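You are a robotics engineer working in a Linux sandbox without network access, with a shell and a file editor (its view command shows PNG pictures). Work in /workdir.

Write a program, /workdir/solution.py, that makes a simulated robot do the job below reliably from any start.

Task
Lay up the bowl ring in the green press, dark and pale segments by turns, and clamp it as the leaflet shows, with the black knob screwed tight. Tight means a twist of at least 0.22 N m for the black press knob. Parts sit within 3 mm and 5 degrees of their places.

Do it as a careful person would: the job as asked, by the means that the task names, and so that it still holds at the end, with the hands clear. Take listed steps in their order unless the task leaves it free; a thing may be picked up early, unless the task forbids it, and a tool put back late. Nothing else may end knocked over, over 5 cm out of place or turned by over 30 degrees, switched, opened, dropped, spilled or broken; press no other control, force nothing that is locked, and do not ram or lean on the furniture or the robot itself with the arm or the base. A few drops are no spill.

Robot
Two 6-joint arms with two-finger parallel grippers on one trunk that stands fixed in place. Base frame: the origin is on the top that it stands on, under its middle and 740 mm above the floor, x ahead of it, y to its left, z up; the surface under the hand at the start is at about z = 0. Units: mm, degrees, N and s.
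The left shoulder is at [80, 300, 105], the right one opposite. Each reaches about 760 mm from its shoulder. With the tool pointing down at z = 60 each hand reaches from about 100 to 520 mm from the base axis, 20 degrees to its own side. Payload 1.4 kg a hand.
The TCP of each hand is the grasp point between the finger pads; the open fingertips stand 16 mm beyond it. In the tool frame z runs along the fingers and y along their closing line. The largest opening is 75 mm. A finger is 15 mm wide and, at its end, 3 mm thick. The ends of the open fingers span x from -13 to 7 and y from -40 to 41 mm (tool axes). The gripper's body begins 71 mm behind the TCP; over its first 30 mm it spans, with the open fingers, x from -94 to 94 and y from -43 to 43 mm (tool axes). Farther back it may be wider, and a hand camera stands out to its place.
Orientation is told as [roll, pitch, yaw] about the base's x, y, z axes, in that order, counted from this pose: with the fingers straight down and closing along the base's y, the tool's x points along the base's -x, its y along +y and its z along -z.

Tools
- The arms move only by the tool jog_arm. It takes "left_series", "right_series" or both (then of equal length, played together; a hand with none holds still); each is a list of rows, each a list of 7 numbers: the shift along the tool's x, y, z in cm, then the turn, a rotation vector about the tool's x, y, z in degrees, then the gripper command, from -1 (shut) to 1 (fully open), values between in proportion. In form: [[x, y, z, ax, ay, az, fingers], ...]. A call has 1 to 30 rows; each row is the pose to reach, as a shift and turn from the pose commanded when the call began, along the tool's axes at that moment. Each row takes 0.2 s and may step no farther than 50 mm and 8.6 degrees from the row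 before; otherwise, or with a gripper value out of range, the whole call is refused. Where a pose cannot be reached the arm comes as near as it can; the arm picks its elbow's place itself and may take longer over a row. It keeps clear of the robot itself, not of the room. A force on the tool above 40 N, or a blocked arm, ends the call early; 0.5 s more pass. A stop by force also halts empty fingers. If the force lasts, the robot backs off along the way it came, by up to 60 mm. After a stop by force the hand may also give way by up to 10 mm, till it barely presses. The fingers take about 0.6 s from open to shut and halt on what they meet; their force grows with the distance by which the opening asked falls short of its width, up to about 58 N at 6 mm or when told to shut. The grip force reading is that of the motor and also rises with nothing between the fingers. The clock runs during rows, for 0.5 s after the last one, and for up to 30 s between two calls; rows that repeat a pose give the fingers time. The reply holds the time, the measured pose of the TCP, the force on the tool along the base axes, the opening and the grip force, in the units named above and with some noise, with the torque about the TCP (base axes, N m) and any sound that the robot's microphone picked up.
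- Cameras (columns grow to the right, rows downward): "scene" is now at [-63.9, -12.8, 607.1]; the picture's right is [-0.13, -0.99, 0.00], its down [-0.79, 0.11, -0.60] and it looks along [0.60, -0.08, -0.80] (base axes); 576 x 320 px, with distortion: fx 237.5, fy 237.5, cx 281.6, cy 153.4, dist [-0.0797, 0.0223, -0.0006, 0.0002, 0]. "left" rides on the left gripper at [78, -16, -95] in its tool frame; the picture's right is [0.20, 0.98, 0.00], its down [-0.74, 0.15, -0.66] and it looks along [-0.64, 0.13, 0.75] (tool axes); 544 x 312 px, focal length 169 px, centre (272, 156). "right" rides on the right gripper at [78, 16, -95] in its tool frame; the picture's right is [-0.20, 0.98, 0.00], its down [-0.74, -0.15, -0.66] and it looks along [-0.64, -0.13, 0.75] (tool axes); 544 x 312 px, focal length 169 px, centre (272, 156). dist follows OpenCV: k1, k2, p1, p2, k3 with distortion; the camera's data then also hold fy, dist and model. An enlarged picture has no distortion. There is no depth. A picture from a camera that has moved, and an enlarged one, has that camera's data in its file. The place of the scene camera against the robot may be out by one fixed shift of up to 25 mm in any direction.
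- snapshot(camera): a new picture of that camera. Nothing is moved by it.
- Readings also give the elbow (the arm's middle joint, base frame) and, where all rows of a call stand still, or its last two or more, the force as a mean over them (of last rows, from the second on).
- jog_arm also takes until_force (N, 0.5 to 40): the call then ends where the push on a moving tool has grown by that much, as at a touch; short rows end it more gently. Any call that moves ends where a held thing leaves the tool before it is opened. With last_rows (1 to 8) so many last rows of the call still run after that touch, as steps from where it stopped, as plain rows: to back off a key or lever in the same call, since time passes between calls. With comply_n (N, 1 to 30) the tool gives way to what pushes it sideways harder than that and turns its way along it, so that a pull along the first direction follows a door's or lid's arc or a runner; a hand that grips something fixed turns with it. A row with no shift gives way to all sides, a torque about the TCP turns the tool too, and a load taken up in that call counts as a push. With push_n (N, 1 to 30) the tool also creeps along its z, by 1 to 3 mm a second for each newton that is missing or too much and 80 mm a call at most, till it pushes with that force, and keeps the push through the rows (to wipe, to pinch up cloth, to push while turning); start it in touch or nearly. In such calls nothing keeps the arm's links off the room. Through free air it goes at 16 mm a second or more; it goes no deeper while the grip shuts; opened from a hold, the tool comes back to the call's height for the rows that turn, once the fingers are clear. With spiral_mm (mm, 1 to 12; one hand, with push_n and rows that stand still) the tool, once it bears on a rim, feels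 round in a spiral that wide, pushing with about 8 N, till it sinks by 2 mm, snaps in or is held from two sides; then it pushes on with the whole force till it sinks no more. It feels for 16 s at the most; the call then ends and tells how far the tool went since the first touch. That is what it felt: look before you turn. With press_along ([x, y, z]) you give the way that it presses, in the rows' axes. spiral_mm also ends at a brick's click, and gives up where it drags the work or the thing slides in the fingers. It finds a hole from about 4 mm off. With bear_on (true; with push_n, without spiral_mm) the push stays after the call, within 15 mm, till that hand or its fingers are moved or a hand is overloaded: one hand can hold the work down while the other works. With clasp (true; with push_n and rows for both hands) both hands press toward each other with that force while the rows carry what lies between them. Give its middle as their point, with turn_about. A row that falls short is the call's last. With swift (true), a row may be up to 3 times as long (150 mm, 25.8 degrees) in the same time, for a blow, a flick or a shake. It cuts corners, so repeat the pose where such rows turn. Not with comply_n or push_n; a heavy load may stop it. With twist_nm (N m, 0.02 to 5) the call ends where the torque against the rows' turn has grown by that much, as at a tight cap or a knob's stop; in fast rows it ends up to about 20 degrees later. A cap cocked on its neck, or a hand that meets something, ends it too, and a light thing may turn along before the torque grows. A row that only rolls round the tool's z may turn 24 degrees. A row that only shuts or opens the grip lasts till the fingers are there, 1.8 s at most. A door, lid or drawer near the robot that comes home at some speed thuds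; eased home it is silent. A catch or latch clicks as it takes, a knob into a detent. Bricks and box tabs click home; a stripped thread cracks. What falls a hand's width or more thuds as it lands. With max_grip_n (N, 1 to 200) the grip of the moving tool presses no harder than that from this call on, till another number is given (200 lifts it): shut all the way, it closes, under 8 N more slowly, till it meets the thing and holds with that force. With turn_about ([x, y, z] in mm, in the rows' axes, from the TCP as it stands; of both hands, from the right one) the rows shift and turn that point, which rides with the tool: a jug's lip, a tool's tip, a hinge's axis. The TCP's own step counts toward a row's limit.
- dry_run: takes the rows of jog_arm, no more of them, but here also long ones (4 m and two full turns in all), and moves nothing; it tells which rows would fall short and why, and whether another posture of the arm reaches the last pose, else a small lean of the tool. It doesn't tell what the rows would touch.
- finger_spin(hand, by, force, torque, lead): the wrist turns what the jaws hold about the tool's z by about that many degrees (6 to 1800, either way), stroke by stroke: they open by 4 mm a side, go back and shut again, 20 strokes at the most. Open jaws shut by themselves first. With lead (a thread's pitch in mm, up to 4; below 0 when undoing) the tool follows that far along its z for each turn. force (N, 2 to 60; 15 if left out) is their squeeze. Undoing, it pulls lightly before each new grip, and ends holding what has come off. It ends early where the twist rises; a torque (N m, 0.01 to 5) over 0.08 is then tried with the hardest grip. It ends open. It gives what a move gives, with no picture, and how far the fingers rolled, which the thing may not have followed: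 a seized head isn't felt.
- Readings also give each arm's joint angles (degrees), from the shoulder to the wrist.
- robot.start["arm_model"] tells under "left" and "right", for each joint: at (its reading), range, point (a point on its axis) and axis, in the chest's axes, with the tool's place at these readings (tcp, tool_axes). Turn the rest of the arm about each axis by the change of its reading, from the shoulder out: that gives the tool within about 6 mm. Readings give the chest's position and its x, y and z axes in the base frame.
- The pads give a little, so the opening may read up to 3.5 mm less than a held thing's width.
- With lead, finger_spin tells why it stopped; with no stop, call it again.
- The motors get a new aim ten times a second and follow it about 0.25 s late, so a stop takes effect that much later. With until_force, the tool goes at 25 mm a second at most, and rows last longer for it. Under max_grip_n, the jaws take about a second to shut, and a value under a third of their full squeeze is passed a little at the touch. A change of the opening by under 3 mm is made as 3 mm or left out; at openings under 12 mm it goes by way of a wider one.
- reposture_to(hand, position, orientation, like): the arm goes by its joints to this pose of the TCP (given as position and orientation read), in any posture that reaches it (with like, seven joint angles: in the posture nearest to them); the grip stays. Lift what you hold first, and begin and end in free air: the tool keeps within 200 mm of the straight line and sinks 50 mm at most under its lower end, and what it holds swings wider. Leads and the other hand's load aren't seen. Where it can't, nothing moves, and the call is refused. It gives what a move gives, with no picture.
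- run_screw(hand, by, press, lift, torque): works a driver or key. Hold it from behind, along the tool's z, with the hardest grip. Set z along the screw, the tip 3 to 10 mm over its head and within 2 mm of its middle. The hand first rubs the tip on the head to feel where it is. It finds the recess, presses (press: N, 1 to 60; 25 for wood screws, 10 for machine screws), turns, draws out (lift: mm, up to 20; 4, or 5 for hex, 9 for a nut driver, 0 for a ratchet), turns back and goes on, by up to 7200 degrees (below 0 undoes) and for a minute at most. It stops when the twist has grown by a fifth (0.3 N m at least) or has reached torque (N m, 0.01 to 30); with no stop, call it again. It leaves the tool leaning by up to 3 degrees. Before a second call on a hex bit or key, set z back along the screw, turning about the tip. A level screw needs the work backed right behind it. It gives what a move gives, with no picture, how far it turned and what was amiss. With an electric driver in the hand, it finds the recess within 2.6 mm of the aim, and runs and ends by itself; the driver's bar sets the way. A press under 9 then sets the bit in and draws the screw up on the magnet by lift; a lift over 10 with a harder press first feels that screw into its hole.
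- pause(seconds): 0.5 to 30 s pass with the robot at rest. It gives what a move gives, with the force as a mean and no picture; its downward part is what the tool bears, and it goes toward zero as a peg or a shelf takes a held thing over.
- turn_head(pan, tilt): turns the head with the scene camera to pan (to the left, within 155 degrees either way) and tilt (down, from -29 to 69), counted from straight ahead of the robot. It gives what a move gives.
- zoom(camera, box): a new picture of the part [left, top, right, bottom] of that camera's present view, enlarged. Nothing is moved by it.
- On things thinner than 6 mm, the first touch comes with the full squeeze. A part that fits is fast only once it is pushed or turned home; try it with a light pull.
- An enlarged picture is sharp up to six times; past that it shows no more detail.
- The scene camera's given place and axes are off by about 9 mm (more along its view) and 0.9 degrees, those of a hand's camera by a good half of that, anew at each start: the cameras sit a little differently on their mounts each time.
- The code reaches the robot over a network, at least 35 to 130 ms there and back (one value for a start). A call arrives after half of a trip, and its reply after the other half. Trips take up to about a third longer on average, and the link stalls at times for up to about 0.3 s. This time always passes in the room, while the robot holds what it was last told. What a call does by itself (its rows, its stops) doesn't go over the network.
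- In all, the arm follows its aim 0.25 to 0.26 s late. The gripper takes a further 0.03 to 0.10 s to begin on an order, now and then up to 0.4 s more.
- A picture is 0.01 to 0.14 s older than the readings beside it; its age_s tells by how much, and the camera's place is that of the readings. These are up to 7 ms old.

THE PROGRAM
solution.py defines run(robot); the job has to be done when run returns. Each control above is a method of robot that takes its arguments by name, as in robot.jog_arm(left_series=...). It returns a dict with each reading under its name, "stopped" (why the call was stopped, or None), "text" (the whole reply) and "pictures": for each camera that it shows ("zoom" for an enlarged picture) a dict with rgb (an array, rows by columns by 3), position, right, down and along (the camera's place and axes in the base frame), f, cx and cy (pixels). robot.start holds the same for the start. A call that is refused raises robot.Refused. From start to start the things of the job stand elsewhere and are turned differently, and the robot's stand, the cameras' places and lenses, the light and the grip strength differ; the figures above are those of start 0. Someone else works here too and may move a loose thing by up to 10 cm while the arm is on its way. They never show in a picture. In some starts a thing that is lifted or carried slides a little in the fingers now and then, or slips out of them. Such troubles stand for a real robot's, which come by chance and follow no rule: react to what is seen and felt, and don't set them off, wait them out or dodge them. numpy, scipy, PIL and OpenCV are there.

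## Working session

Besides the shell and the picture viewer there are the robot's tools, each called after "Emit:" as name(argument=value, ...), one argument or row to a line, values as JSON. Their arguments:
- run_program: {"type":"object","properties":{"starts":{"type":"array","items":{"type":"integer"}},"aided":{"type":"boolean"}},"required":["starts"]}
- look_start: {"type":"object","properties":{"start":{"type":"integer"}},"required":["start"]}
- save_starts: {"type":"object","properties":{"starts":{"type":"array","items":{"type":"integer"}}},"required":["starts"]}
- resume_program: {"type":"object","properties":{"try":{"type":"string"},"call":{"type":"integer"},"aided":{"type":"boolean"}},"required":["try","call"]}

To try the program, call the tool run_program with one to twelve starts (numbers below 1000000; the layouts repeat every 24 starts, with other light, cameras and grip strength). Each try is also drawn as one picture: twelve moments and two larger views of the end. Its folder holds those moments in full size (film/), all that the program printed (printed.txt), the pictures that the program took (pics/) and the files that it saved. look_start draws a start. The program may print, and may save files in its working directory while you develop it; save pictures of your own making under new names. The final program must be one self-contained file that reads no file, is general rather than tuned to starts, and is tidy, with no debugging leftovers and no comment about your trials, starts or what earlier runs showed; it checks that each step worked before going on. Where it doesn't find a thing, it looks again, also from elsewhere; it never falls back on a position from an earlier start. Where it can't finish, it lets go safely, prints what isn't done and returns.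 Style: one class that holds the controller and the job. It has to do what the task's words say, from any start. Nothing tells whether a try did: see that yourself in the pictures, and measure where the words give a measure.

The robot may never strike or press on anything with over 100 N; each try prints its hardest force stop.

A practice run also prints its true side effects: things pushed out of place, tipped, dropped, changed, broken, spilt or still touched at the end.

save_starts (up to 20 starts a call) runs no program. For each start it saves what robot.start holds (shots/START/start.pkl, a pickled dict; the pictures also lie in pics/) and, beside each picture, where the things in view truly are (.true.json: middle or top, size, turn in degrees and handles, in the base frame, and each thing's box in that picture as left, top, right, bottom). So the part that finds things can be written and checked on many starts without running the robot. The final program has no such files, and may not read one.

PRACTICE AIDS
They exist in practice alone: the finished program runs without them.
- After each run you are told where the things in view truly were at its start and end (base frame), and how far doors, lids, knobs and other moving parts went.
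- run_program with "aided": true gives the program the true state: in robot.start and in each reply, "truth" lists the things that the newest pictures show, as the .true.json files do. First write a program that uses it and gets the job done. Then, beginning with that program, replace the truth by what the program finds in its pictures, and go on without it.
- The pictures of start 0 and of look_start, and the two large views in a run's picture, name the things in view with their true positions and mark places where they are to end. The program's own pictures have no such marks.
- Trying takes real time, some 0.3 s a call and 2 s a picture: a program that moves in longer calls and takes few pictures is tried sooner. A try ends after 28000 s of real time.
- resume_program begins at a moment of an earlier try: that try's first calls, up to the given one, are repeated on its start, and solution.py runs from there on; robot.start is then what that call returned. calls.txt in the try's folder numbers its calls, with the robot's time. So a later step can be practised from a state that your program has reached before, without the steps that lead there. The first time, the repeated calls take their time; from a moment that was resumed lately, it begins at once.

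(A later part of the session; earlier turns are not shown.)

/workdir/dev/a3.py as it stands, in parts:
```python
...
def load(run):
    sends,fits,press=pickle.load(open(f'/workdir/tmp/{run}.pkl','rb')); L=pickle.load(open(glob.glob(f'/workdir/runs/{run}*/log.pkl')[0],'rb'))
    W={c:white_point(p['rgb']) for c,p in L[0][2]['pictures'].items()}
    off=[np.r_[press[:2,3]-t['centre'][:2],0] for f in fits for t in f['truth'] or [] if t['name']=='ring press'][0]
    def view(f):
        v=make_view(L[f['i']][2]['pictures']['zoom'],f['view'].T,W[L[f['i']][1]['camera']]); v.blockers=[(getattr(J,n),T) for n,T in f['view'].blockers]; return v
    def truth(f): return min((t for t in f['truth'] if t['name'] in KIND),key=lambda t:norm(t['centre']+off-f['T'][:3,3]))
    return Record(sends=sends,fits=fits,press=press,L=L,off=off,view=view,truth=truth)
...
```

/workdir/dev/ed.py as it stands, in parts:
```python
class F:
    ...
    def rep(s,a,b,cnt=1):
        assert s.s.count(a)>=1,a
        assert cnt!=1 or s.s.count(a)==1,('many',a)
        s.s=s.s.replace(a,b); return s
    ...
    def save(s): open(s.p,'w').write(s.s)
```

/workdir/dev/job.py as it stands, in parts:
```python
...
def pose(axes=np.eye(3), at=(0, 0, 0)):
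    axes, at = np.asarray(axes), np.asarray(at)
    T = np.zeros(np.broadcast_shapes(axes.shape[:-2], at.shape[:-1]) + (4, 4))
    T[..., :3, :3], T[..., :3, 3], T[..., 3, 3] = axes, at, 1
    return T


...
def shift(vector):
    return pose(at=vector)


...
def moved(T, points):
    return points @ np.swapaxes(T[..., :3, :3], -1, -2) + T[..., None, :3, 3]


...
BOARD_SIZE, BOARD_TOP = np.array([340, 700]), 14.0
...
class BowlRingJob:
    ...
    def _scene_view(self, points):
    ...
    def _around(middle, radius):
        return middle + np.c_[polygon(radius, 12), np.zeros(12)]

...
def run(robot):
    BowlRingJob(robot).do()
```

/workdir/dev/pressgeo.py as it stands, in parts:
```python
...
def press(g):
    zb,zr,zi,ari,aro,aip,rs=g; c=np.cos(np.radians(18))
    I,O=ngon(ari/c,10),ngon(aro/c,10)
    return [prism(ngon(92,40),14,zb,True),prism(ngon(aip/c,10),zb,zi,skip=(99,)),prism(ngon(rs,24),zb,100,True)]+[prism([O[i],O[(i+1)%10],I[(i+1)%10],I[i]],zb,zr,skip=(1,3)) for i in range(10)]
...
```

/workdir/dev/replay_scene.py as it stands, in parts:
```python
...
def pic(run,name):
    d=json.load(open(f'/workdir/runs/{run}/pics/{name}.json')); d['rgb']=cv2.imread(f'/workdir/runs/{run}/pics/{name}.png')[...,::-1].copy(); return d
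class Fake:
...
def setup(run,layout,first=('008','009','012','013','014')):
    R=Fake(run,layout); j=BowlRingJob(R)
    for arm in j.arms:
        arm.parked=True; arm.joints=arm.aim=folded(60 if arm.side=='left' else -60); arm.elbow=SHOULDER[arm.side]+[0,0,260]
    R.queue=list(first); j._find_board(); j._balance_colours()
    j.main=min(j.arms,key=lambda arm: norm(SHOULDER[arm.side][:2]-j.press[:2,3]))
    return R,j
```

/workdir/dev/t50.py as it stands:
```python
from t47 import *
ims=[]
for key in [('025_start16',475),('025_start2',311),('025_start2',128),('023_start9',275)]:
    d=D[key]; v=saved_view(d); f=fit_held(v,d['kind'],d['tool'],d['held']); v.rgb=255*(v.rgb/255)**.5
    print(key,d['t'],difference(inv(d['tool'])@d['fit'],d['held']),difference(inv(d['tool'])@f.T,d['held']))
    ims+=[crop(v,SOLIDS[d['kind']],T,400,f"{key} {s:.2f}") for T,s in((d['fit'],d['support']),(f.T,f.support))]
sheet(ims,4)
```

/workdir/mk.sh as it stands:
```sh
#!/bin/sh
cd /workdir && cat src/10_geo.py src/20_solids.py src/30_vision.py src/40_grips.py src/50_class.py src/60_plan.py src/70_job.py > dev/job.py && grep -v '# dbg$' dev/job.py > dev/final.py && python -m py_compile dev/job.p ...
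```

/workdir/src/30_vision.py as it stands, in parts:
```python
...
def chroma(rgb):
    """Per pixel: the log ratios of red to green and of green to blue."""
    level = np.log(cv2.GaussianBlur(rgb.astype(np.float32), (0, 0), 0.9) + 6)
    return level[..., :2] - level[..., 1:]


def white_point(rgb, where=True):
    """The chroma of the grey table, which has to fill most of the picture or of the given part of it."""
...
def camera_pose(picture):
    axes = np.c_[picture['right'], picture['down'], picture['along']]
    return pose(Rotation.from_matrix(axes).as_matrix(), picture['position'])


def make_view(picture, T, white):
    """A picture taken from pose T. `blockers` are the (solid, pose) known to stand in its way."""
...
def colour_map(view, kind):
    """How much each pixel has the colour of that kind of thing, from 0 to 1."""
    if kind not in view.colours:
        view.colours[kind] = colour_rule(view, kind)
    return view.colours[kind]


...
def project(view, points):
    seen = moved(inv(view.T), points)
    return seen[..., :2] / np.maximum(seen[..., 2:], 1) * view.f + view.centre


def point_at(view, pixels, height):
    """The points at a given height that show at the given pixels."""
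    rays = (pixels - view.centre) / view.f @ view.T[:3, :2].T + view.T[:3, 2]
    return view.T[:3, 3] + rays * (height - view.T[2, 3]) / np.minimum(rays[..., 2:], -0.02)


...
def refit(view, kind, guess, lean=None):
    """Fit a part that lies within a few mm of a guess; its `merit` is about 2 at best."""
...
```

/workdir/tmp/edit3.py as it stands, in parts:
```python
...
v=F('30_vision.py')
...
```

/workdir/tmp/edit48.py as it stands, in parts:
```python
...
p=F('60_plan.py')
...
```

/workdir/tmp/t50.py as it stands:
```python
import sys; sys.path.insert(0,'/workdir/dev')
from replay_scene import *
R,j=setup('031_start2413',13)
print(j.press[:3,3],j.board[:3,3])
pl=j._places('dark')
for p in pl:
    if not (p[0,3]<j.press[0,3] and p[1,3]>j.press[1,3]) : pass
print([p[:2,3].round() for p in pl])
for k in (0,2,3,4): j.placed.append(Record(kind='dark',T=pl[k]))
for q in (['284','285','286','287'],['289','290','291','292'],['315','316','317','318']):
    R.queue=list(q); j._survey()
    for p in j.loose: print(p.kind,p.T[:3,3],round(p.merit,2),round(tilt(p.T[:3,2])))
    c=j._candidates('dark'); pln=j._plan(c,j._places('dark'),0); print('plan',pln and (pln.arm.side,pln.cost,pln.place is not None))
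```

```bash
cd /workdir && cat src/30_vision.py
```

```text
# --------------------------------------------------------------------------------------- pictures

GAMMA = 2.2


def chroma(rgb):
    """Per pixel: the log ratios of red to green and of green to blue."""
    level = np.log(cv2.GaussianBlur(rgb.astype(np.float32), (0, 0), 0.9) + 6)
    return level[..., :2] - level[..., 1:]


def white_point(rgb, where=True):
    """The chroma of the grey table, which has to fill most of the picture or of the given part of it."""
    samples = chroma(rgb)[(rgb.mean(2) > 80) & (rgb.max(2) < 245) & where]
    white = np.median(samples, 0)
    for width in (0.08, 0.05, 0.03, 0.03):
        near = samples[abs(samples - white).max(1) < width]
        white = np.median(near, 0) if len(near) else white
    return white


def camera_pose(picture):
    axes = np.c_[picture['right'], picture['down'], picture['along']]
    return pose(Rotation.from_matrix(axes).as_matrix(), picture['position'])


def make_view(picture, T, white):
    """A picture taken from pose T. `blockers` are the (solid, pose) known to stand in its way."""
    rgb = picture['rgb'].astype(np.float32)
    red, yellow = np.moveaxis(chroma(rgb) - white, -1, 0).astype(np.float32)
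    tone = np.log(rgb + 15)
    return Record(T=T, f=picture['f'], centre=np.array([picture['cx'], picture['cy']]) - 0.5, rgb=rgb,
                  size=np.array(rgb.shape[1::-1]), red=red, yellow=yellow, blockers=[], colours={},
                  grey=cv2.GaussianBlur(rgb.mean(2), (0, 0), 0.9), free=np.ones(rgb.shape[:2], np.uint8),
                  light=np.exp(GAMMA * tone), tone=tone - cv2.GaussianBlur(tone, (0, 0), 6))  # without soft shadows


def colour_map(view, kind):
    """How much each pixel has the colour of that kind of thing, from 0 to 1."""
    if kind not in view.colours:
        view.colours[kind] = colour_rule(view, kind)
    return view.colours[kind]


def colour_rule(view, kind):
    red, yellow = view.red, view.yellow
    warmth, gold = yellow + red, yellow - red
    if kind == 'dark':
        return ramp(warmth, 0.1, 0.25) * ramp(warmth, 1.1, 0.9) * ramp(gold, 0.01, -0.03)
    if kind == 'pale':
        return ramp(warmth, 0.05, 0.1) * ramp(gold, 0, 0.025) * ramp(gold, 0.17, 0.13) * ramp(yellow, 0.33, 0.27)
    if kind == 'collar':
        return ramp(gold, 0.13, 0.2) * ramp(yellow, 0.12, 0.22) * ramp(warmth, 0.05, 0.2)
    if kind == 'knob':
        neutral = ramp(abs(warmth), 0.3, 0.18) * ramp(abs(gold), 0.2, 0.1)
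        width = int(20 * view.f * max(-view.T[2, 2], 0.4) / view.T[2, 3]) | 1
        black = neutral * ramp(view.grey, 100, 55)  # a sheen may grey its top, but not its rim and bore
        filled = cv2.morphologyEx(black, cv2.MORPH_CLOSE, np.ones((width, width)))
        return np.minimum(filled, neutral * ramp(view.grey, 150, 120))
    if kind == 'press':
        return ramp(gold, 0.15, 0.3) * ramp(red, -0.05, -0.15)
    if kind == 'board':
        return ramp(warmth, -0.08, -0.2) * ramp(gold, 0.2, 0.12)
    return ramp(warmth, -0.28, -0.16) * ramp(warmth, 0.08, 0.03) * ramp(gold, 0.15, 0.1)  # it greys the board's blue


def project(view, points):
    seen = moved(inv(view.T), points)
    return seen[..., :2] / np.maximum(seen[..., 2:], 1) * view.f + view.centre


def point_at(view, pixels, height):
    """The points at a given height that show at the given pixels."""
    rays = (pixels - view.centre) / view.f @ view.T[:3, :2].T + view.T[:3, 2]
    return view.T[:3, 3] + rays * (height - view.T[2, 3]) / np.minimum(rays[..., 2:], -0.02)


def sample(image, pixels):
    pixels = pixels.astype(np.float32)
    return cv2.remap(image, pixels[..., 0], pixels[..., 1], cv2.INTER_LINEAR, borderMode=cv2.BORDER_REPLICATE)


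def from_above(view, image, middle, size, cell, height):
    """An image as a map of the level plane at a given height, and the point that each cell shows."""
    x, y = (np.arange(-half, half + 1, cell) for half in np.broadcast_to(size, 2) / 2)
    points = np.stack(np.broadcast_arrays(middle[0] + x[:, None], middle[1] + y, height), -1)
    pixels = project(view, points)
    return sample(image.astype(np.float32), pixels) * ((pixels >= 0) & (pixels < view.size)).all(-1), points


def fill(image, outlines):
    for corners in outlines:
        cv2.fillConvexPoly(image, cv2.convexHull((corners * 8).astype(np.int32)), 1, shift=3)
    return image


def silhouette(view, things):
    """The pixels that the (solid, pose) cover."""
    return fill(np.zeros(view.size[::-1], np.uint8),
                [project(view, moved(T, corners)) for solid, T in things for corners in solid.pieces])


def hidden(planes, eye, points, swell):
    """Whether a convex piece, grown by `swell`, lies between the eye and each point."""
    start = planes[:, :3] @ eye + planes[:, 3] - swell
    slope = (points - eye) @ planes[:, :3].T
    cross = -start / np.where(slope == 0, 1e-9, slope)
    return np.where(slope < 0, cross, 0).max(1) < np.where(slope < 0, 1, cross).min(1).clip(None, 1)


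def visible_edges(view, solid, T):
    """The edge points of a solid that show: their indices, and which of them lie on its outline."""
    eye = moved(inv(T), view.T[None, :3, 3])[0]
    front_a = (solid.face_a * (eye - solid.points)).sum(1) > 0
    front_b = (solid.face_b * (eye - solid.points)).sum(1) > 0
    pixels = project(view, moved(T, solid.points))
    index = np.flatnonzero(((front_a ^ front_b) | front_a & front_b & solid.sharp)
                           & ((pixels > 3) & (pixels < view.size - 4)).all(1))
    for number, planes in enumerate(solid.hulls):
        index = index[~hidden(planes, eye, solid.points[index], -0.2) | (solid.piece[index] == number)]
    for other, place in view.blockers:
        local, swell = inv(place), 1.0 if other is FINGER else -0.3
        for planes in other.hulls:
            points = moved(local @ T, solid.points[index])
            index = index[~hidden(planes, moved(local, view.T[None, :3, 3])[0], points, swell)]
    return index, (front_a ^ front_b)[index]


def edge_evidence(view, solid, T, offsets, colour):
    """Look across each visible edge point, at the offsets in pixels, for a matching edge.

    With a colour map it is the outline of that colour that counts, else any sharp change of tone.
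    Returns the strength at each offset and how each point moves with the pose.
    """
    index, outline = visible_edges(view, solid, T)
    if colour is not None:
        index = index[outline]
    if len(index) < 8:
        return None
    points = moved(T, solid.points[index])
    pixels = project(view, points)
    along = unit(project(view, points + 0.01 * solid.along[index] @ T[:3, :3].T) - pixels)
    across = along[:, ::-1] * [1, -1]
    seen = moved(inv(view.T), points)
    gain = (np.c_[across, -(across * seen[:, :2]).sum(1) / seen[:, 2]] * view.f / seen[:, 2:]) @ view.T[:3, :3].T
    outward = np.sign((gain * ((solid.face_a + solid.face_b)[index] @ T[:3, :3].T)).sum(1, keepdims=True) + 1e-9)
    across, gain = across * outward, gain * outward
    line = pixels[:, None] + offsets[:, None] * across[:, None]
    image = colour if colour is not None else view.tone if offsets[-1] > 2.9 else view.light
    profile = sum(sample(image, line + s * along[:, None]) for s in (-1.2, 0, 1.2)) / 3
    if image is view.light:  # blur leaves an edge in its place only in linear light
        profile /= GAMMA * profile.mean(1, keepdims=True)
    slope = np.gradient(profile, offsets, axis=1)
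    if colour is None:
        strength = np.clip(norm(slope, axis=2) - 0.015, 0, None) ** 2
        strength /= strength.max(1, keepdims=True) + 0.05 ** 2
    else:
        strength = np.clip(-slope * 3, 0, None)
    return strength, np.c_[gain, np.radians(np.cross(points - T[:3, 3], gain))]


def fit_pose(views, solid, guess, spread, searches, colour=None, axes=np.eye(3), start=None):
    """Move a solid from a guessed pose till its edges lie on those in one picture or several.

    `spread` is the uncertainty of the guess (shift and turn along `axes`), `searches` how many
    pixels each round looks to either side. The result has the pose, its information matrix, the
    count of visible edge points and the share of them that was found.
    """
    frame = np.kron(np.eye(2), axes)
    prior = frame @ np.diag(1.0 / np.square(spread)) @ frame.T
    fit = Record(T=guess if start is None else start, information=prior, support=0.0, count=0)
    for search in searches:
        step = max(0.5, search / 16)
        offsets = np.arange(-search, search + 0.1, step)
        evidence = [edges for view in np.atleast_1d(views)
                    if (edges := edge_evidence(view, solid, fit.T, offsets, colour))]
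        if not evidence:
            return Record(T=fit.T, information=prior, support=0.0, count=0)
        strength, J = map(np.vstack, zip(*evidence))
        pull, change = prior @ difference(guess, fit.T), np.zeros(6)
        for width in np.geomspace(search / 2, max(0.8, step * 1.2), 7):
            vote = strength * np.exp(-0.5 * ((offsets - (J @ change)[:, None]) / width) ** 2) * step
            total = vote.sum(1)
            weighted = J.T * total / (total + 0.35) / max(width, 1) ** 2
            fit.information = weighted @ J + prior
            change = solve(fit.information, weighted @ (vote @ offsets / (total + 1e-9)) + pull)
        fit.T, fit.count, fit.support = nudged(fit.T, change), len(total), np.minimum(total / 0.9, 1).mean()
    return fit


def overlap(view, solid, T, colour):
    """How well a solid covers a patch of its colour: 1 at best, less for gaps in it or spill round it."""
    inside = silhouette(view, [(solid, T)])
    width = int(3 * view.f / norm(T[:3, 3] - view.T[:3, 3])) + 1
    halo = (cv2.dilate(inside, np.ones((2 * width + 1,) * 2, np.uint8)) - inside) * view.free
    inside = inside * view.free
    return (colour * inside).sum() / (inside.sum() + 2 * (colour * halo).sum() + 1)


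def fit_held(view, kind, tool, held):
    """Fit a part in the fingers. The pads hold it square and centred, but it may have slid or swung between them."""
    solid, colour, guess, axes = SOLIDS[kind], colour_map(view, kind), tool @ held, tool[:3, :3]
    mm, spread, fits = view.f / norm(guess[:3, 3] - view.T[:3, 3]), [5, 1.2, 5, 0.8, 10, 0.8], []
    outline = colour if solid is SEGMENT else None
    for x, z, pitch in product((-4, 0, 4), (-3, 0, 3), (-8, 0, 8)):
        start = nudged(guess, np.r_[axes @ [x, 0, z], pitch * axes[:, 1]])
        rough = fit_pose(view, solid, guess, spread, [6 * mm, 2 * mm], outline, axes, start)
        fits += [fit_pose(view, solid, guess, spread, [search * mm, 0.7 * mm, 2.5, 2.5], None, axes, T)
                 for T, search in ((start, 2), (rough.T, 1))]

    def length(fit):
        """How much of the picture's edges a fit accounts for: edges that fall together count once."""
        pixels = project(view, moved(fit.T, solid.points[visible_edges(view, solid, fit.T)[0]]))
        return len(np.unique((pixels / (2 * mm)).round(), axis=0))

    lengths = np.array([length(fit) for fit in fits])
    strays = norm(difference(inv(tool) @ np.array([fit.T for fit in fits]), held) / spread, axis=1)
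    scores = [share * (fit.support - 0.5) + 0.5 * overlap(view, solid, fit.T, colour) - 0.012 * min(stray, 3) ** 2
              for fit, share, stray in zip(fits, lengths / (np.median(lengths) + 1), strays)]
    return fits[np.argmax(scores)]


def match_guesses(view, solid, near, colour):
    """A solid's guessed attitudes, each at its best place near a point, in order of how well they match.

    The picture is turned into a 64-cell window that faces the point. Each attitude is drawn in 40
    cells, as its area and as its edges in four directions, and slid over that window.
    """
    eye, cell = view.T[:3, 3], solid.radius / 17
    along = unit(near - eye)
    right = unit(np.cross(view.T[:3, 1], along))
    window = Record(T=pose(np.c_[right, np.cross(along, right), along], eye), f=norm(near - eye) / cell,
                    centre=np.array([19.5, 19.5]), size=np.array([99, 99]), blockers=[])
    grid = (np.stack(np.meshgrid(np.arange(192), np.arange(192)), -1) - 95.5) * cell / 3
    pixels = project(view, near + grid @ window.T[:3, :2].T)
    known = sample(view.free, pixels) * ((pixels >= 0) & (pixels < view.size)).all(-1)
    down, across = np.gradient(cv2.GaussianBlur(sample(view.tone, pixels), (0, 0), 0.8), axis=(0, 1))
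    slopes = np.stack([norm(x * down - y * across, axis=2) for x, y in polygon(1, 8)[:4]], -1)
    edges = ramp(slopes.max(2), 0.025, 0.07)[..., None] * (slopes / (slopes.max(2, keepdims=True) + 1e-6)) ** 8
    edges = np.minimum(2.2 * cv2.GaussianBlur(edges * known[..., None], (0, 0), 2.5), 1)
    patch = np.dstack([edges, (2 * sample(colour, pixels) - 1) * known]).reshape(64, 3, 64, 3, 5).mean((1, 3))
    shifts = np.lib.stride_tricks.sliding_window_view(patch.astype(np.float32), (40, 40, 5)).reshape(625, -1)
    poses = shift(near) @ solid.guesses
    drawn = np.zeros((len(poses), 40, 40, 5), np.float32)
    for T, drawing in zip(poses, drawn):
        index = visible_edges(window, solid, T)[0]
        column, row = np.round(project(window, moved(T, solid.points[index]))).astype(int).clip(0, 39).T
        x, y = (solid.along[index] @ T[:3, :3].T @ window.T[:3, :2]).T
        drawing[row, column, np.round(np.arctan2(y, x) * 4 / np.pi).astype(int) % 4] = 1
        drawing /= drawing.sum()
        outlines = [project(window, moved(T, piece)) for piece in solid.pieces]
        drawing[..., 4] = fill(np.zeros((40, 40), np.uint8), outlines)
    drawn[..., 4] *= 0.6 / drawn[..., 4].sum((1, 2)).mean()
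    scores = drawn.reshape(len(poses), -1) @ shifts.T
    rows, columns = np.divmod(scores.argmax(1), 25)
    poses[:, :3, 3] += (np.c_[columns, rows] - 12) * cell @ window.T[:3, :2].T
    return poses[np.argsort(-scores.max(1))]


GOOD_MERIT = {'dark': 1.7, 'pale': 1.65, 'plate': 1.45, 'collar': 1.55, 'knob': 1.45}


def is_level(T):
    return abs(T[..., 2, :3]).max(-1) > 0.999


def refit(view, kind, guess, lean=None):
    """Fit a part that lies within a few mm of a guess; its `merit` is about 2 at best."""
    solid, colour = SOLIDS[kind], colour_map(view, kind)
    mm = view.f / norm(guess[:3, 3] - view.T[:3, 3])
    lean = lean or (0.7 if is_level(guess) else 12)
    spread = [8, 8, 5, lean, lean, 12]
    searches = [max(3, search * mm) for search in ((9, 4) if solid is PLATE else (4,))]
    start = fit_pose(view, solid, guess, spread, searches, colour if solid is SEGMENT else None).T
    fit = fit_pose(view, solid, guess, spread, [max(3, 2.5 * mm), max(2.5, 1.2 * mm), 2.5], start=start)
    fit.overlap = overlap(view, solid, fit.T, colour)
    sunk = ramp(lowest(solid, fit.T), -10, -30)  # nothing lies under the table
    fit.merit = 0.7 * fit.overlap + 1.3 * fit.support + 0.06 * is_level(fit.T) - sunk
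    return fit


def best_pose(view, kind, near):
    """The pose that best explains a part seen near a point."""
    poses = match_guesses(view, SOLIDS[kind], near, colour_map(view, kind))
    level = dict.fromkeys([np.flatnonzero(poses[:, 2, 2] > 0.999)[0], *np.flatnonzero(is_level(poses))[:3]])
    fits = [refit(view, kind, poses[i]) for i in level] + [refit(view, kind, T, 12) for T in poses[:7]]
    return max(fits, key=lambda fit: fit.merit)
```

```bash
cd /workdir && cat > tmp/t52.py <<'E'
import sys,glob,os; sys.path.insert(0,'/workdir/dev')
from replay_scene import *
from multiprocessing import Pool
def truth(s):
    th={}
    for f in sorted(glob.glob(f'/workdir/shots/{s}/pics/000_*.true.json')):
        for t in json.load(open(f))['things']: th[(t['name'],tuple(t['centre']))]=t
    return list(th.values())
def one(run):
    s=int(run.split('start')[1])%24
    th=truth(s); T90=[t for t in th if 'segment' in t['name'] and t['tilt']>80]
    if not T90: return []
    names=sorted(os.path.basename(f)[:-4] for f in glob.glob(f'/workdir/runs/{run}/pics/*.png'))[3:]
    R,j=setup(run,s,[n.split('_')[0] for n in names])
    views=[j._scene_view(j._around(j.press[:3,3],100)) for _ in range(4)]
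    pl=[t for t in th if 'plate' in t['name']][0]['centre']; press=np.array([pl[0]-90,pl[1]+200,0]); bc=press+[30,0,0]
    W=j.press@shift(-press); out=[]
    for t in T90:
        c=np.array(t['centre']); psi=np.radians(t['yaw']); y=-np.array([np.cos(psi),np.sin(psi),0]); res=[]
        loc=(c-bc)[:2]; k=np.argmax(abs(loc)-[170,350]); n=np.eye(3)[k]*np.sign(loc[k])
        for sg in (1,-1):
            x=sg*Z; T=W@pose(np.c_[x,y,np.cross(x,y)],c); kind='dark' if 'wal' in t['name'] else 'pale'
            ms=[refit(v,kind,T).merit for v in views if (abs(project(v,T[None,:3,3])[0]-v.size/2)<v.size/2-15).all()]
            res.append((max(ms,default=0),np.cross(x,y)@n,sg))
        res.sort(reverse=True)
        out.append(f"{s} {t['name'][0]} {loc} yaw {t['yaw']} longface {'up' if res[0][2]>0 else 'down'} merit {res[0][0]:.2f} vs {res[1][0]:.2f} top.outward {res[0][1]:.2f}")
    return out
runs=sorted((os.path.basename(r) for r in glob.glob('/workdir/runs/03[01]_*')),key=lambda r:r[-2:])
with Pool(2) as p:
    for r in p.imap(one,runs):
        for l in r: print(l)
E
OMP_NUM_THREADS=1 python3 tmp/t52.py
```

```text
2 w [-199.  176.] yaw -70.0 longface up merit 1.95 vs 1.31 top.outward 0.94
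5 w [-124.  376.] yaw 171.0 longface up merit 1.81 vs 1.46 top.outward 0.99
5 m [-192. -257.] yaw 88.0 longface down merit 1.83 vs 1.60 top.outward 1.00
6 m [-199.  272.] yaw 101.0 longface down merit 1.89 vs 1.31 top.outward 0.98
6 m [-197. -138.] yaw -66.0 longface up merit 1.88 vs 1.47 top.outward 0.91
8 w [-195.  318.] yaw -72.0 longface up merit 1.80 vs 1.38 top.outward 0.95
8 m [-202. -213.] yaw 109.0 longface down merit 1.90 vs 1.38 top.outward 0.95
9 m [-140. -374.] yaw -5.0 longface down merit 0.56 vs 0.56 top.outward -1.00
10 w [-205.  169.] yaw 75.0 longface down merit 1.95 vs 1.45 top.outward 0.97
11 w [-203.  167.] yaw -36.0 longface up merit 1.89 vs 1.55 top.outward 0.59
11 m [-194.  -70.] yaw -159.0 longface up merit 1.80 vs 1.47 top.outward 0.36
12 w [-199.  269.] yaw -21.0 longface up merit 1.93 vs 1.64 top.outward 0.36
12 m [-195. -264.] yaw 14.0 longface down merit 0.11 vs 0.06 top.outward 0.24
13 w [-195.  140.] yaw 77.0 longface up merit 1.23 vs 1.02 top.outward -0.97
13 w [-199. -269.] yaw -27.0 longface up merit 0.58 vs 0.57 top.outward 0.45
15 w [-115.  383.] yaw -12.0 longface down merit 1.96 vs 1.55 top.outward 0.98
15 m [-196.  259.] yaw -81.0 longface up merit 1.71 vs 1.34 top.outward 0.99
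16 w [-212.  190.] yaw -103.0 longface up merit 1.87 vs 1.47 top.outward 0.97
17 m [-80. 378.] yaw 19.0 longface down merit 1.91 vs 1.54 top.outward 0.95
18 m [-200. -151.] yaw 83.0 longface down merit 1.76 vs 1.41 top.outward 0.99
19 w [-202. -238.] yaw 99.0 longface down merit 1.62 vs 1.47 top.outward 0.99
20 m [-204.  269.] yaw -133.0 longface up merit 1.75 vs 1.41 top.outward 0.73
```

```bash
cd /workdir && cat > tmp/t53.py <<'E'
import sys,glob,os; sys.path.insert(0,'/workdir/dev')
from replay_scene import *
np.set_printoptions(precision=3)
ims=[]
for run in ('031_start2413','030_start2416','031_start2411'):
    s=int(run.split('start')[1])%24
    names=sorted(os.path.basename(f)[:-4] for f in glob.glob(f'/workdir/runs/{run}/pics/*.png'))[3:]
    R=Fake(run,s); w0=white_point(R.start['pictures']['scene']['rgb'])
    R,j=setup(run,s,[n.split('_')[0] for n in names])
    print(run,w0,j.white)
    p=pic(run,'013_zoom'); v=make_view(p,camera_pose(p),w0)
    ims.append(np.hstack([p['rgb'][...,::-1],cv2.cvtColor((colour_map(v,'board')*255).astype(np.uint8),cv2.COLOR_GRAY2BGR)]))
cv2.imwrite('tmp/m.png',np.vstack(ims))
E
python3 tmp/t53.py
```

```text
031_start2413 [0.176 0.233] {'scene': array([0.051, 0.032], dtype=float32), 'left': array([-0.006, -0.017], dtype=float32), 'right': array([ 0.002, -0.014], dtype=float32)}
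030_start2416 [-0.015 -0.005] {'scene': array([-0.016, -0.005], dtype=float32), 'left': array([ 0.008, -0.007], dtype=float32), 'right': array([ 0.003, -0.007], dtype=float32)}
031_start2411 [ 0.009 -0.017] {'scene': array([ 0.008, -0.019], dtype=float32), 'left': array([ 0.025, -0.014], dtype=float32), 'right': array([ 0.004, -0.002], dtype=float32)}
```

View /workdir/tmp/m.png

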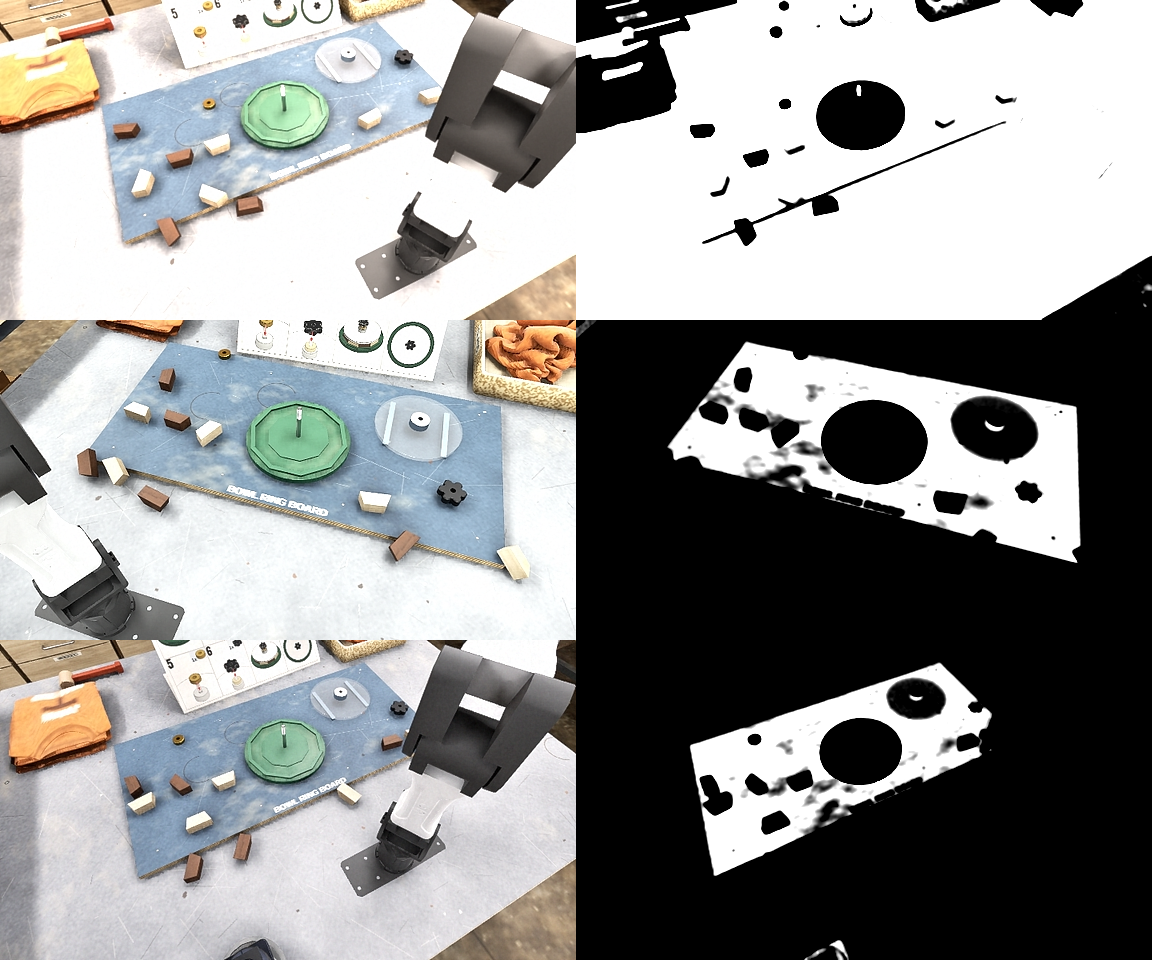

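```bash
cd /workdir && cat > tmp/t54.py <<'E'
import sys,glob,os,hashlib; sys.path.insert(0,'/workdir/dev')
from replay_scene import *
np.set_printoptions(precision=3)
def new_white(rgb, where=True):
    samples = chroma(rgb)[(rgb.mean(2) > 80) & (rgb.max(2) < 245) & where]
    white = np.zeros(2)
    for width in (0.1, 0.08, 0.05, 0.03, 0.03):
        near = samples[abs(samples - white).max(1) < width]
        white = np.median(near, 0) if len(near) else white
    return white
seen={}
for d in sorted(glob.glob('/workdir/runs/*/pics'))+sorted(glob.glob('/workdir/shots/*/pics')):
    s=int(d.split('/')[-2].split('start')[-1])
    if s in seen or not os.path.exists(d+'/000_scene.png'): continue
    if 'runs' in d and os.path.exists(d+'/../cfg.json'): continue
    seen[s]=d
print(len(seen))
A={c:[] for c in ('scene','left','right')}
for s,d in sorted(seen.items()):
    for c in A:
        if not os.path.exists(f'{d}/000_{c}.png'): continue
        im=cv2.imread(f'{d}/000_{c}.png')[...,::-1]; o,n=white_point(im),new_white(im); sat=(im.max(2)>=245).mean()
        A[c].append([*o,*n,sat])
        if abs(o-n).max()>0.012 or sat>0.12: print(s,c,o,n,round(sat,2))
for c in A:
    a=np.array(A[c]); print(c,'new min',a[:,2:4].min(0),'max',a[:,2:4].max(0),'std',a[:,2:4].std(0),'mean',a[:,2:4].mean(0))
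E
python3 tmp/t54.py
```

```text
68
0 right [-0.164 -0.147] [-0.021 -0.033] 0.0
1 right [-0.153 -0.12 ] [-0.018 -0.002] 0.0
4 right [-0.134 -0.116] [0.02  0.024] 0.0
8 left [-0.17  -0.111] [-0.045 -0.011] 0.0
9 right [-0.165 -0.148] [-0.023 -0.032] 0.0
11 right [-0.11  -0.103] [ 0.011 -0.006] 0.0
12 right [-0.021 -0.017] [0.014 0.012] 0.0
17 left [-0.118 -0.104] [-0.026 -0.038] 0.05
21 right [-0.138 -0.104] [0.006 0.012] 0.0
22 left [-0.058 -0.071] [ 0.037 -0.002] 0.0
23 left [-0.085 -0.084] [0.036 0.012] 0.1
32 left [-0.111 -0.124] [-0.008 -0.05 ] 0.0
35 right [-0.104 -0.093] [-0.004 -0.013] 0.0
42 left [-0.069 -0.077] [ 0.026 -0.005] 0.06
45 right [-0.16  -0.133] [-0.018 -0.011] 0.0
47 left [-0.103 -0.083] [0.02  0.013] 0.0
48 right [-0.14  -0.101] [-0.005  0.006] 0.0
49 right [-0.167 -0.14 ] [-0.028 -0.026] 0.03
52 right [-0.114 -0.102] [0.01  0.016] 0.0
57 right [-0.127 -0.13 ] [ 0.005 -0.018] 0.02
2400 right [-0.142 -0.104] [-0.009 -0.002] 0.0
2401 right [-0.101 -0.095] [-0.001 -0.011] 0.0
2404 right [-0.146 -0.114] [-0.011  0.003] 0.02
2409 right [-0.113 -0.096] [0.025 0.014] 0.0
2410 left [-0.103 -0.096] [ 0.006 -0.015] 0.1
2411 right [-0.113 -0.102] [0.006 0.001] 0.0
2412 right [-0.047 -0.054] [-0.008 -0.022] 0.0
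2413 scene [0.176 0.233] [0.057 0.042] 0.39
2415 left [-0.105 -0.082] [-0.002 -0.008] 0.0
2416 scene [-0.015 -0.005] [-0.015 -0.005] 0.29
2417 right [-0.131 -0.086] [-0.089 -0.012] 0.12
2421 right [-0.176 -0.133] [-0.028 -0.014] 0.01
2422 left [-0.169 -0.112] [-0.089 -0.058] 0.0
scene new min [-0.073 -0.068] max [0.141 0.042] std [0.031 0.021] mean [-0.006 -0.014]
left new min [-0.111 -0.085] max [0.053 0.03 ] std [0.032 0.023] mean [-0.009 -0.022]
right new min [-0.089 -0.057] max [0.032 0.029] std [0.019 0.017] mean [-0.008 -0.011]
```

```bash
cd /workdir && cat >> tmp/t54.py <<'E'
print()
rows=[]
for s,d in sorted(seen.items()):
    st=pickle.load(open(f'/workdir/shots/{s%24}/start.pkl','rb'))
    th={}
    for f in glob.glob(f'/workdir/shots/{s%24}/pics/000_*.true.json'):
        for t in json.load(open(f))['things']: th[t['name']]=t
    pl=th['clear press plate']['centre']; board=shift([pl[0]-60,pl[1]+200,0]); line=''; flag=False
    for c in ('scene','left','right'):
        p=json.load(open(f'{d}/000_{c}.json')); p['rgb']=cv2.imread(f'{d}/000_{c}.png')[...,::-1].copy()
        view=make_view(p,camera_pose(p),0)
        pixels = np.stack(np.meshgrid(*map(np.arange, view.size)), -1)
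        local = moved(inv(board), point_at(view, pixels, 0))[..., :2]
        beyond = (abs(local) - BOARD_SIZE / 2).max(-1)
        bare = (beyond > 45) & (beyond < 220) & (local[..., 0] < BOARD_SIZE[0] / 2 + 50) & (view.grey > 80)
        o,n=white_point(p['rgb'],bare),new_white(p['rgb'],bare); first=new_white(p['rgb'])
        uns=(bare&(p['rgb'].max(2)<245)).sum()
        if abs(o-n).max()>0.01 or abs(n).max()>0.06 or uns<3000 or c=='scene' and abs(first-n).max()>0.02: print(s,c,'old',o,'new',n,'first',first,bare.sum(),uns)
E
python3 tmp/t54.py | sed -n '/^$/,$p'
```

```text
1 scene old [-0.064 -0.043] new [-0.064 -0.043] first [-0.063 -0.042] 52409 51416
2 left old [-0.112 -0.087] new [-0.112 -0.087] first [-0.111 -0.085] 45600 45314
5 scene old [-0.073 -0.068] new [-0.073 -0.068] first [-0.073 -0.068] 38595 38583
16 scene old [-0.071 -0.045] new [-0.071 -0.045] first [-0.071 -0.045] 34871 31943
45 left old [-0.1   -0.078] new [-0.1   -0.078] first [-0.1   -0.079] 26219 26219
2402 scene old [ 0.14  -0.003] new [ 0.14  -0.003] first [ 0.141 -0.002] 35950 31895
2413 scene old [0.047 0.019] new [0.047 0.019] first [0.057 0.042] 27214 5187
2414 scene old [-0.063 -0.043] new [-0.063 -0.043] first [-0.062 -0.041] 31027 30996
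2417 right old [-0.132 -0.085] new [0. 0.] first [-0.089 -0.012] 27892 20203
2419 left old [-0.061 -0.058] new [-0.061 -0.058] first [-0.061 -0.059] 26926 26926
2422 left old [-0.092 -0.063] new [-0.092 -0.063] first [-0.089 -0.058] 15496 15496
```

```bash
cd /workdir && cat > tmp/t55.py <<'E'
import sys,glob,os; sys.path.insert(0,'/workdir/dev')
from replay_scene import *
np.set_printoptions(precision=3)
def mk(widths,half):
    def new_white(rgb, where=True):
        colours, grey = chroma(rgb), rgb.mean(2) * where
        white = np.median(colours[grey >= (np.median(grey[grey > 80]) if half else 80)], 0)
        samples = colours[(grey > 80) & (rgb.max(2) < 245)]
        for width in widths:
            near = samples[abs(samples - white).max(1) < width]
            white = np.median(near, 0) if len(near) else white
        return white
    return new_white
V={'old':white_point,'a':mk((0.08,0.05,0.03,0.03),0),'b':mk((0.08,0.05,0.03,0.03),1),'c':mk((0.12,0.08,0.05,0.03,0.03),1)}
seen={}
for d in sorted(glob.glob('/workdir/runs/*/pics'))+sorted(glob.glob('/workdir/shots/*/pics')):
    s=int(d.split('/')[-2].split('start')[-1])
    if s in seen or not os.path.exists(d+'/000_scene.png'): continue
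    if 'runs' in d and os.path.exists(d+'/../cfg.json'): continue
    seen[s]=d
E={}
for s,d in sorted(seen.items()):
    th={}
    for f in glob.glob(f'/workdir/shots/{s%24}/pics/000_*.true.json'):
        for t in json.load(open(f))['things']: th[t['name']]=t
    pl=th['clear press plate']['centre']; board=shift([pl[0]-60,pl[1]+200,0])
    for c in ('scene','left','right'):
        p=json.load(open(f'{d}/000_{c}.json')); p['rgb']=cv2.imread(f'{d}/000_{c}.png')[...,::-1].copy()
        view=make_view(p,camera_pose(p),0)
        pixels = np.stack(np.meshgrid(*map(np.arange, view.size)), -1)
        local = moved(inv(board), point_at(view, pixels, 0))[..., :2]
        beyond = (abs(local) - BOARD_SIZE / 2).max(-1)
        bare = (beyond > 45) & (beyond < 220) & (local[..., 0] < BOARD_SIZE[0] / 2 + 50) & (view.grey > 80)
        ref=white_point(p['rgb'],bare); level=np.median(view.grey[bare])
        for target in (0,250,275,300):
            im=p['rgb'] if not target else np.clip(p['rgb']*max(1,target/level),0,255).astype(np.uint8)
            for k,f in V.items():
                E.setdefault((c!='scene','bare',target,k),[]).append(abs(f(im,bare)-ref).max())
                if c=='scene': E.setdefault((False,'whole',target,k),[]).append(abs(f(im)-ref).max())
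for key in sorted(E):
    e=np.nan_to_num(np.array(E[key]),nan=1); print(*key,'p50 %.3f p90 %.3f max %.3f n>.05 %d'%(*np.percentile(e,[50,90,100]),(e>0.05).sum()))
E
python3 tmp/t55.py 2>&1 | grep -v Warn | tail -50
```

```text
False bare 0 a p50 0.000 p90 0.000 max 0.000 n>.05 0
False bare 0 b p50 0.000 p90 0.000 max 0.000 n>.05 0
False bare 0 c p50 0.000 p90 0.000 max 0.000 n>.05 0
False bare 0 old p50 0.000 p90 0.000 max 0.000 n>.05 0
False bare 250 a p50 0.004 p90 0.009 max 0.015 n>.05 0
False bare 250 b p50 0.004 p90 0.009 max 0.015 n>.05 0
False bare 250 c p50 0.004 p90 0.009 max 0.015 n>.05 0
False bare 250 old p50 0.004 p90 0.009 max 0.015 n>.05 0
False bare 275 a p50 0.005 p90 0.012 max 0.021 n>.05 0
False bare 275 b p50 0.005 p90 0.012 max 0.021 n>.05 0
False bare 275 c p50 0.005 p90 0.012 max 0.021 n>.05 0
False bare 275 old p50 0.005 p90 0.012 max 0.021 n>.05 0
False bare 300 a p50 0.006 p90 0.011 max 0.023 n>.05 0
False bare 300 b p50 0.006 p90 0.011 max 0.023 n>.05 0
False bare 300 c p50 0.006 p90 0.011 max 0.023 n>.05 0
False bare 300 old p50 0.006 p90 0.011 max 0.023 n>.05 0
False whole 0 a p50 0.001 p90 0.003 max 0.023 n>.05 0
False whole 0 b p50 0.001 p90 0.003 max 0.023 n>.05 0
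False whole 0 c p50 0.001 p90 0.003 max 0.023 n>.05 0
False whole 0 old p50 0.001 p90 0.003 max 0.214 n>.05 1
False whole 250 a p50 0.003 p90 0.009 max 0.023 n>.05 0
False whole 250 b p50 0.003 p90 0.009 max 0.023 n>.05 0
False whole 250 c p50 0.003 p90 0.009 max 0.023 n>.05 0
False whole 250 old p50 0.003 p90 0.206 max 0.235 n>.05 9
False whole 275 a p50 0.009 p90 0.022 max 0.029 n>.05 0
False whole 275 b p50 0.009 p90 0.023 max 0.108 n>.05 1
False whole 275 c p50 0.009 p90 0.024 max 0.153 n>.05 1
False whole 275 old p50 0.015 p90 0.222 max 0.247 n>.05 18
False whole 300 a p50 0.013 p90 0.026 max 0.099 n>.05 1
False whole 300 b p50 0.013 p90 0.026 max 0.127 n>.05 1
False whole 300 c p50 0.013 p90 0.026 max 0.153 n>.05 1
False whole 300 old p50 0.020 p90 0.233 max 0.254 n>.05 19
True bare 0 a p50 0.000 p90 0.000 max 0.000 n>.05 0
True bare 0 b p50 0.000 p90 0.000 max 0.000 n>.05 0
True bare 0 c p50 0.000 p90 0.000 max 0.000 n>.05 0
True bare 0 old p50 0.000 p90 0.000 max 0.000 n>.05 0
True bare 250 a p50 0.005 p90 0.011 max 0.022 n>.05 0
True bare 250 b p50 0.005 p90 0.011 max 0.022 n>.05 0
True bare 250 c p50 0.005 p90 0.011 max 0.022 n>.05 0
True bare 250 old p50 0.005 p90 0.011 max 0.022 n>.05 0
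True bare 275 a p50 0.007 p90 0.014 max 0.025 n>.05 0
True bare 275 b p50 0.007 p90 0.014 max 0.082 n>.05 1
True bare 275 c p50 0.007 p90 0.014 max 0.025 n>.05 0
True bare 275 old p50 0.007 p90 0.015 max 0.127 n>.05 2
True bare 300 a p50 0.007 p90 0.016 max 0.071 n>.05 1
True bare 300 b p50 0.007 p90 0.016 max 0.071 n>.05 1
True bare 300 c p50 0.007 p90 0.016 max 0.045 n>.05 0
True bare 300 old p50 0.008 p90 0.020 max 0.196 n>.05 5
```

```bash
cd /workdir
cat > tmp/edit51.py <<'E'
import sys; sys.path.insert(0,'/workdir/dev')
from ed import F
F('30_vision.py').rep('''    samples = chroma(rgb)[(rgb.mean(2) > 80) & (rgb.max(2) < 245) & where]
    white = np.median(samples, 0)
''','''    colours, bright = chroma(rgb), (rgb.mean(2) > 80) & where
    white, samples = np.median(colours[bright], 0), colours[bright & (rgb.max(2) < 245)]
''').save()
E
python3 tmp/edit51.py && ./mk.sh && OMP_NUM_THREADS=1 python3 tmp/t50.py; df -h /workdir | tail -1
```

```text
  1830 dev/job.py
  1807 dev/final.py
  3637 total
[ 409.5 -224.7    0. ] [ 438.8 -222.     0. ]
[array([ 473., -225.]), array([ 430., -164.]), array([ 358., -187.]), array([ 357., -262.]), array([ 429., -286.])]
plate [ 498.3 -426.4   31. ] 1.75 1
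knob [ 438.7 -541.9   25.8] 1.48 0
dark [503.4  83.7  26.8] 1.93 1
collar [505.4 -89.2  21.4] 1.85 0
collar [668.6 223.6   3.2] 1.55 39
plan ('right', np.float64(9.683941204790246), False)
plate [ 498.3 -426.4   31. ] 1.75 1
knob [ 438.7 -541.9   25.7] 1.49 0
dark [503.4  83.7  27. ] 1.93 1
collar [505.3 -89.2  21.4] 1.85 0
plan ('right', np.float64(9.612971829815264), False)
plate [ 498.3 -426.3   31.1] 1.75 0
knob [ 438.6 -541.8   25.8] 1.48 0
dark [503.3  83.6  26.9] 1.93 0
collar [505.4 -89.2  21.4] 1.85 0
collar [668.5 223.6   3.3] 1.55 39
plan ('right', np.float64(9.701981539946019), False)
/dev/vda        252G   12G   70G  15% /
```

Emit:
save_starts(
  starts=[3000,3001,3002,3003,3004,3005,3006,3007,3008,3009,3010,3011,3012,3013,3014,3015,3016,3017,3018,3019],
)

```text
shots/3000: start.pkl, pics/000_scene.true.json, pics/000_right.true.json, pics/000_left.true.json
shots/3001: start.pkl, pics/000_scene.true.json, pics/000_right.true.json, pics/000_left.true.json
shots/3002: start.pkl, pics/000_scene.true.json, pics/000_right.true.json, pics/000_left.true.json
shots/3003: start.pkl, pics/000_scene.true.json, pics/000_right.true.json, pics/000_left.true.json
shots/3004: start.pkl, pics/000_scene.true.json, pics/000_right.true.json, pics/000_left.true.json
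shots/3005: start.pkl, pics/000_scene.true.json, pics/000_right.true.json, pics/000_left.true.json
shots/3006: start.pkl, pics/000_scene.true.json, pics/000_right.true.json, pics/000_left.true.json
shots/3007: start.pkl, pics/000_scene.true.json, pics/000_right.true.json, pics/000_left.true.json
shots/3008: start.pkl, pics/000_scene.true.json, pics/000_right.true.json, pics/000_left.true.json
shots/3009: start.pkl, pics/000_scene.true.json, pics/000_right.true.json, pics/000_left.true.json
shots/3010: start.pkl, pics/000_scene.true.json, pics/000_right.true.json, pics/000_left.true.json
shots/3011: start.pkl, pics/000_scene.true.json, pics/000_right.true.json, pics/000_left.true.json
shots/3012: start.pkl, pics/000_scene.true.json, pics/000_right.true.json, pics/000_left.true.json
shots/3013: start.pkl, pics/000_scene.true.json, pics/000_right.true.json, pics/000_left.true.json
shots/3014: start.pkl, pics/000_scene.true.json, pics/000_right.true.json, pics/000_left.true.json
shots/3015: start.pkl, pics/000_scene.true.json, pics/000_right.true.json, pics/000_left.true.json
shots/3016: start.pkl, pics/000_scene.true.json, pics/000_right.true.json, pics/000_left.true.json
shots/3017: start.pkl, pics/000_scene.true.json, pics/000_right.true.json, pics/000_left.true.json
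shots/3018: start.pkl, pics/000_scene.true.json, pics/000_right.true.json, pics/000_left.true.json
shots/3019: start.pkl, pics/000_scene.true.json, pics/000_right.true.json, pics/000_left.true.json
```

Emit:
save_starts(
  starts=[3020,3021,3022,3023,3024,3025,3026,3027,3028,3029,3030,3031,3032,3033,3034,3035,3036,3037,3038,3039],
)

```text
shots/3020: start.pkl, pics/000_scene.true.json, pics/000_right.true.json, pics/000_left.true.json
shots/3021: start.pkl, pics/000_scene.true.json, pics/000_right.true.json, pics/000_left.true.json
shots/3022: start.pkl, pics/000_scene.true.json, pics/000_right.true.json, pics/000_left.true.json
shots/3023: start.pkl, pics/000_scene.true.json, pics/000_right.true.json, pics/000_left.true.json
shots/3024: start.pkl, pics/000_scene.true.json, pics/000_right.true.json, pics/000_left.true.json
shots/3025: start.pkl, pics/000_scene.true.json, pics/000_right.true.json, pics/000_left.true.json
shots/3026: start.pkl, pics/000_scene.true.json, pics/000_right.true.json, pics/000_left.true.json
shots/3027: start.pkl, pics/000_scene.true.json, pics/000_right.true.json, pics/000_left.true.json
shots/3028: start.pkl, pics/000_scene.true.json, pics/000_right.true.json, pics/000_left.true.json
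shots/3029: start.pkl, pics/000_scene.true.json, pics/000_right.true.json, pics/000_left.true.json
shots/3030: start.pkl, pics/000_scene.true.json, pics/000_right.true.json, pics/000_left.true.json
shots/3031: start.pkl, pics/000_scene.true.json, pics/000_right.true.json, pics/000_left.true.json
shots/3032: start.pkl, pics/000_scene.true.json, pics/000_right.true.json, pics/000_left.true.json
shots/3033: start.pkl, pics/000_scene.true.json, pics/000_right.true.json, pics/000_left.true.json
shots/3034: start.pkl, pics/000_scene.true.json, pics/000_right.true.json, pics/000_left.true.json
shots/3035: start.pkl, pics/000_scene.true.json, pics/000_right.true.json, pics/000_left.true.json
shots/3036: start.pkl, pics/000_scene.true.json, pics/000_right.true.json, pics/000_left.true.json
shots/3037: start.pkl, pics/000_scene.true.json, pics/000_right.true.json, pics/000_left.true.json
shots/3038: start.pkl, pics/000_scene.true.json, pics/000_right.true.json, pics/000_left.true.json
shots/3039: start.pkl, pics/000_scene.true.json, pics/000_right.true.json, pics/000_left.true.json
```

Emit:
save_starts(
  starts=[3040,3041,3042,3043,3044,3045,3046,3047,3048,3049,3050,3051,3052,3053,3054,3055,3056,3057,3058,3059],
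)

```text
shots/3040: start.pkl, pics/000_scene.true.json, pics/000_right.true.json, pics/000_left.true.json
shots/3041: start.pkl, pics/000_scene.true.json, pics/000_right.true.json, pics/000_left.true.json
shots/3042: start.pkl, pics/000_scene.true.json, pics/000_right.true.json, pics/000_left.true.json
shots/3043: start.pkl, pics/000_scene.true.json, pics/000_right.true.json, pics/000_left.true.json
shots/3044: start.pkl, pics/000_scene.true.json, pics/000_right.true.json, pics/000_left.true.json
shots/3045: start.pkl, pics/000_scene.true.json, pics/000_right.true.json, pics/000_left.true.json
shots/3046: start.pkl, pics/000_scene.true.json, pics/000_right.true.json, pics/000_left.true.json
shots/3047: start.pkl, pics/000_scene.true.json, pics/000_right.true.json, pics/000_left.true.json
shots/3048: start.pkl, pics/000_scene.true.json, pics/000_right.true.json, pics/000_left.true.json
shots/3049: start.pkl, pics/000_scene.true.json, pics/000_right.true.json, pics/000_left.true.json
shots/3050: start.pkl, pics/000_scene.true.json, pics/000_right.true.json, pics/000_left.true.json
shots/3051: start.pkl, pics/000_scene.true.json, pics/000_right.true.json, pics/000_left.true.json
shots/3052: start.pkl, pics/000_scene.true.json, pics/000_right.true.json, pics/000_left.true.json
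shots/3053: start.pkl, pics/000_scene.true.json, pics/000_right.true.json, pics/000_left.true.json
shots/3054: start.pkl, pics/000_scene.true.json, pics/000_right.true.json, pics/000_left.true.json
shots/3055: start.pkl, pics/000_scene.true.json, pics/000_right.true.json, pics/000_left.true.json
shots/3056: start.pkl, pics/000_scene.true.json, pics/000_right.true.json, pics/000_left.true.json
shots/3057: start.pkl, pics/000_scene.true.json, pics/000_right.true.json, pics/000_left.true.json
shots/3058: start.pkl, pics/000_scene.true.json, pics/000_right.true.json, pics/000_left.true.json
shots/3059: start.pkl, pics/000_scene.true.json, pics/000_right.true.json, pics/000_left.true.json
```

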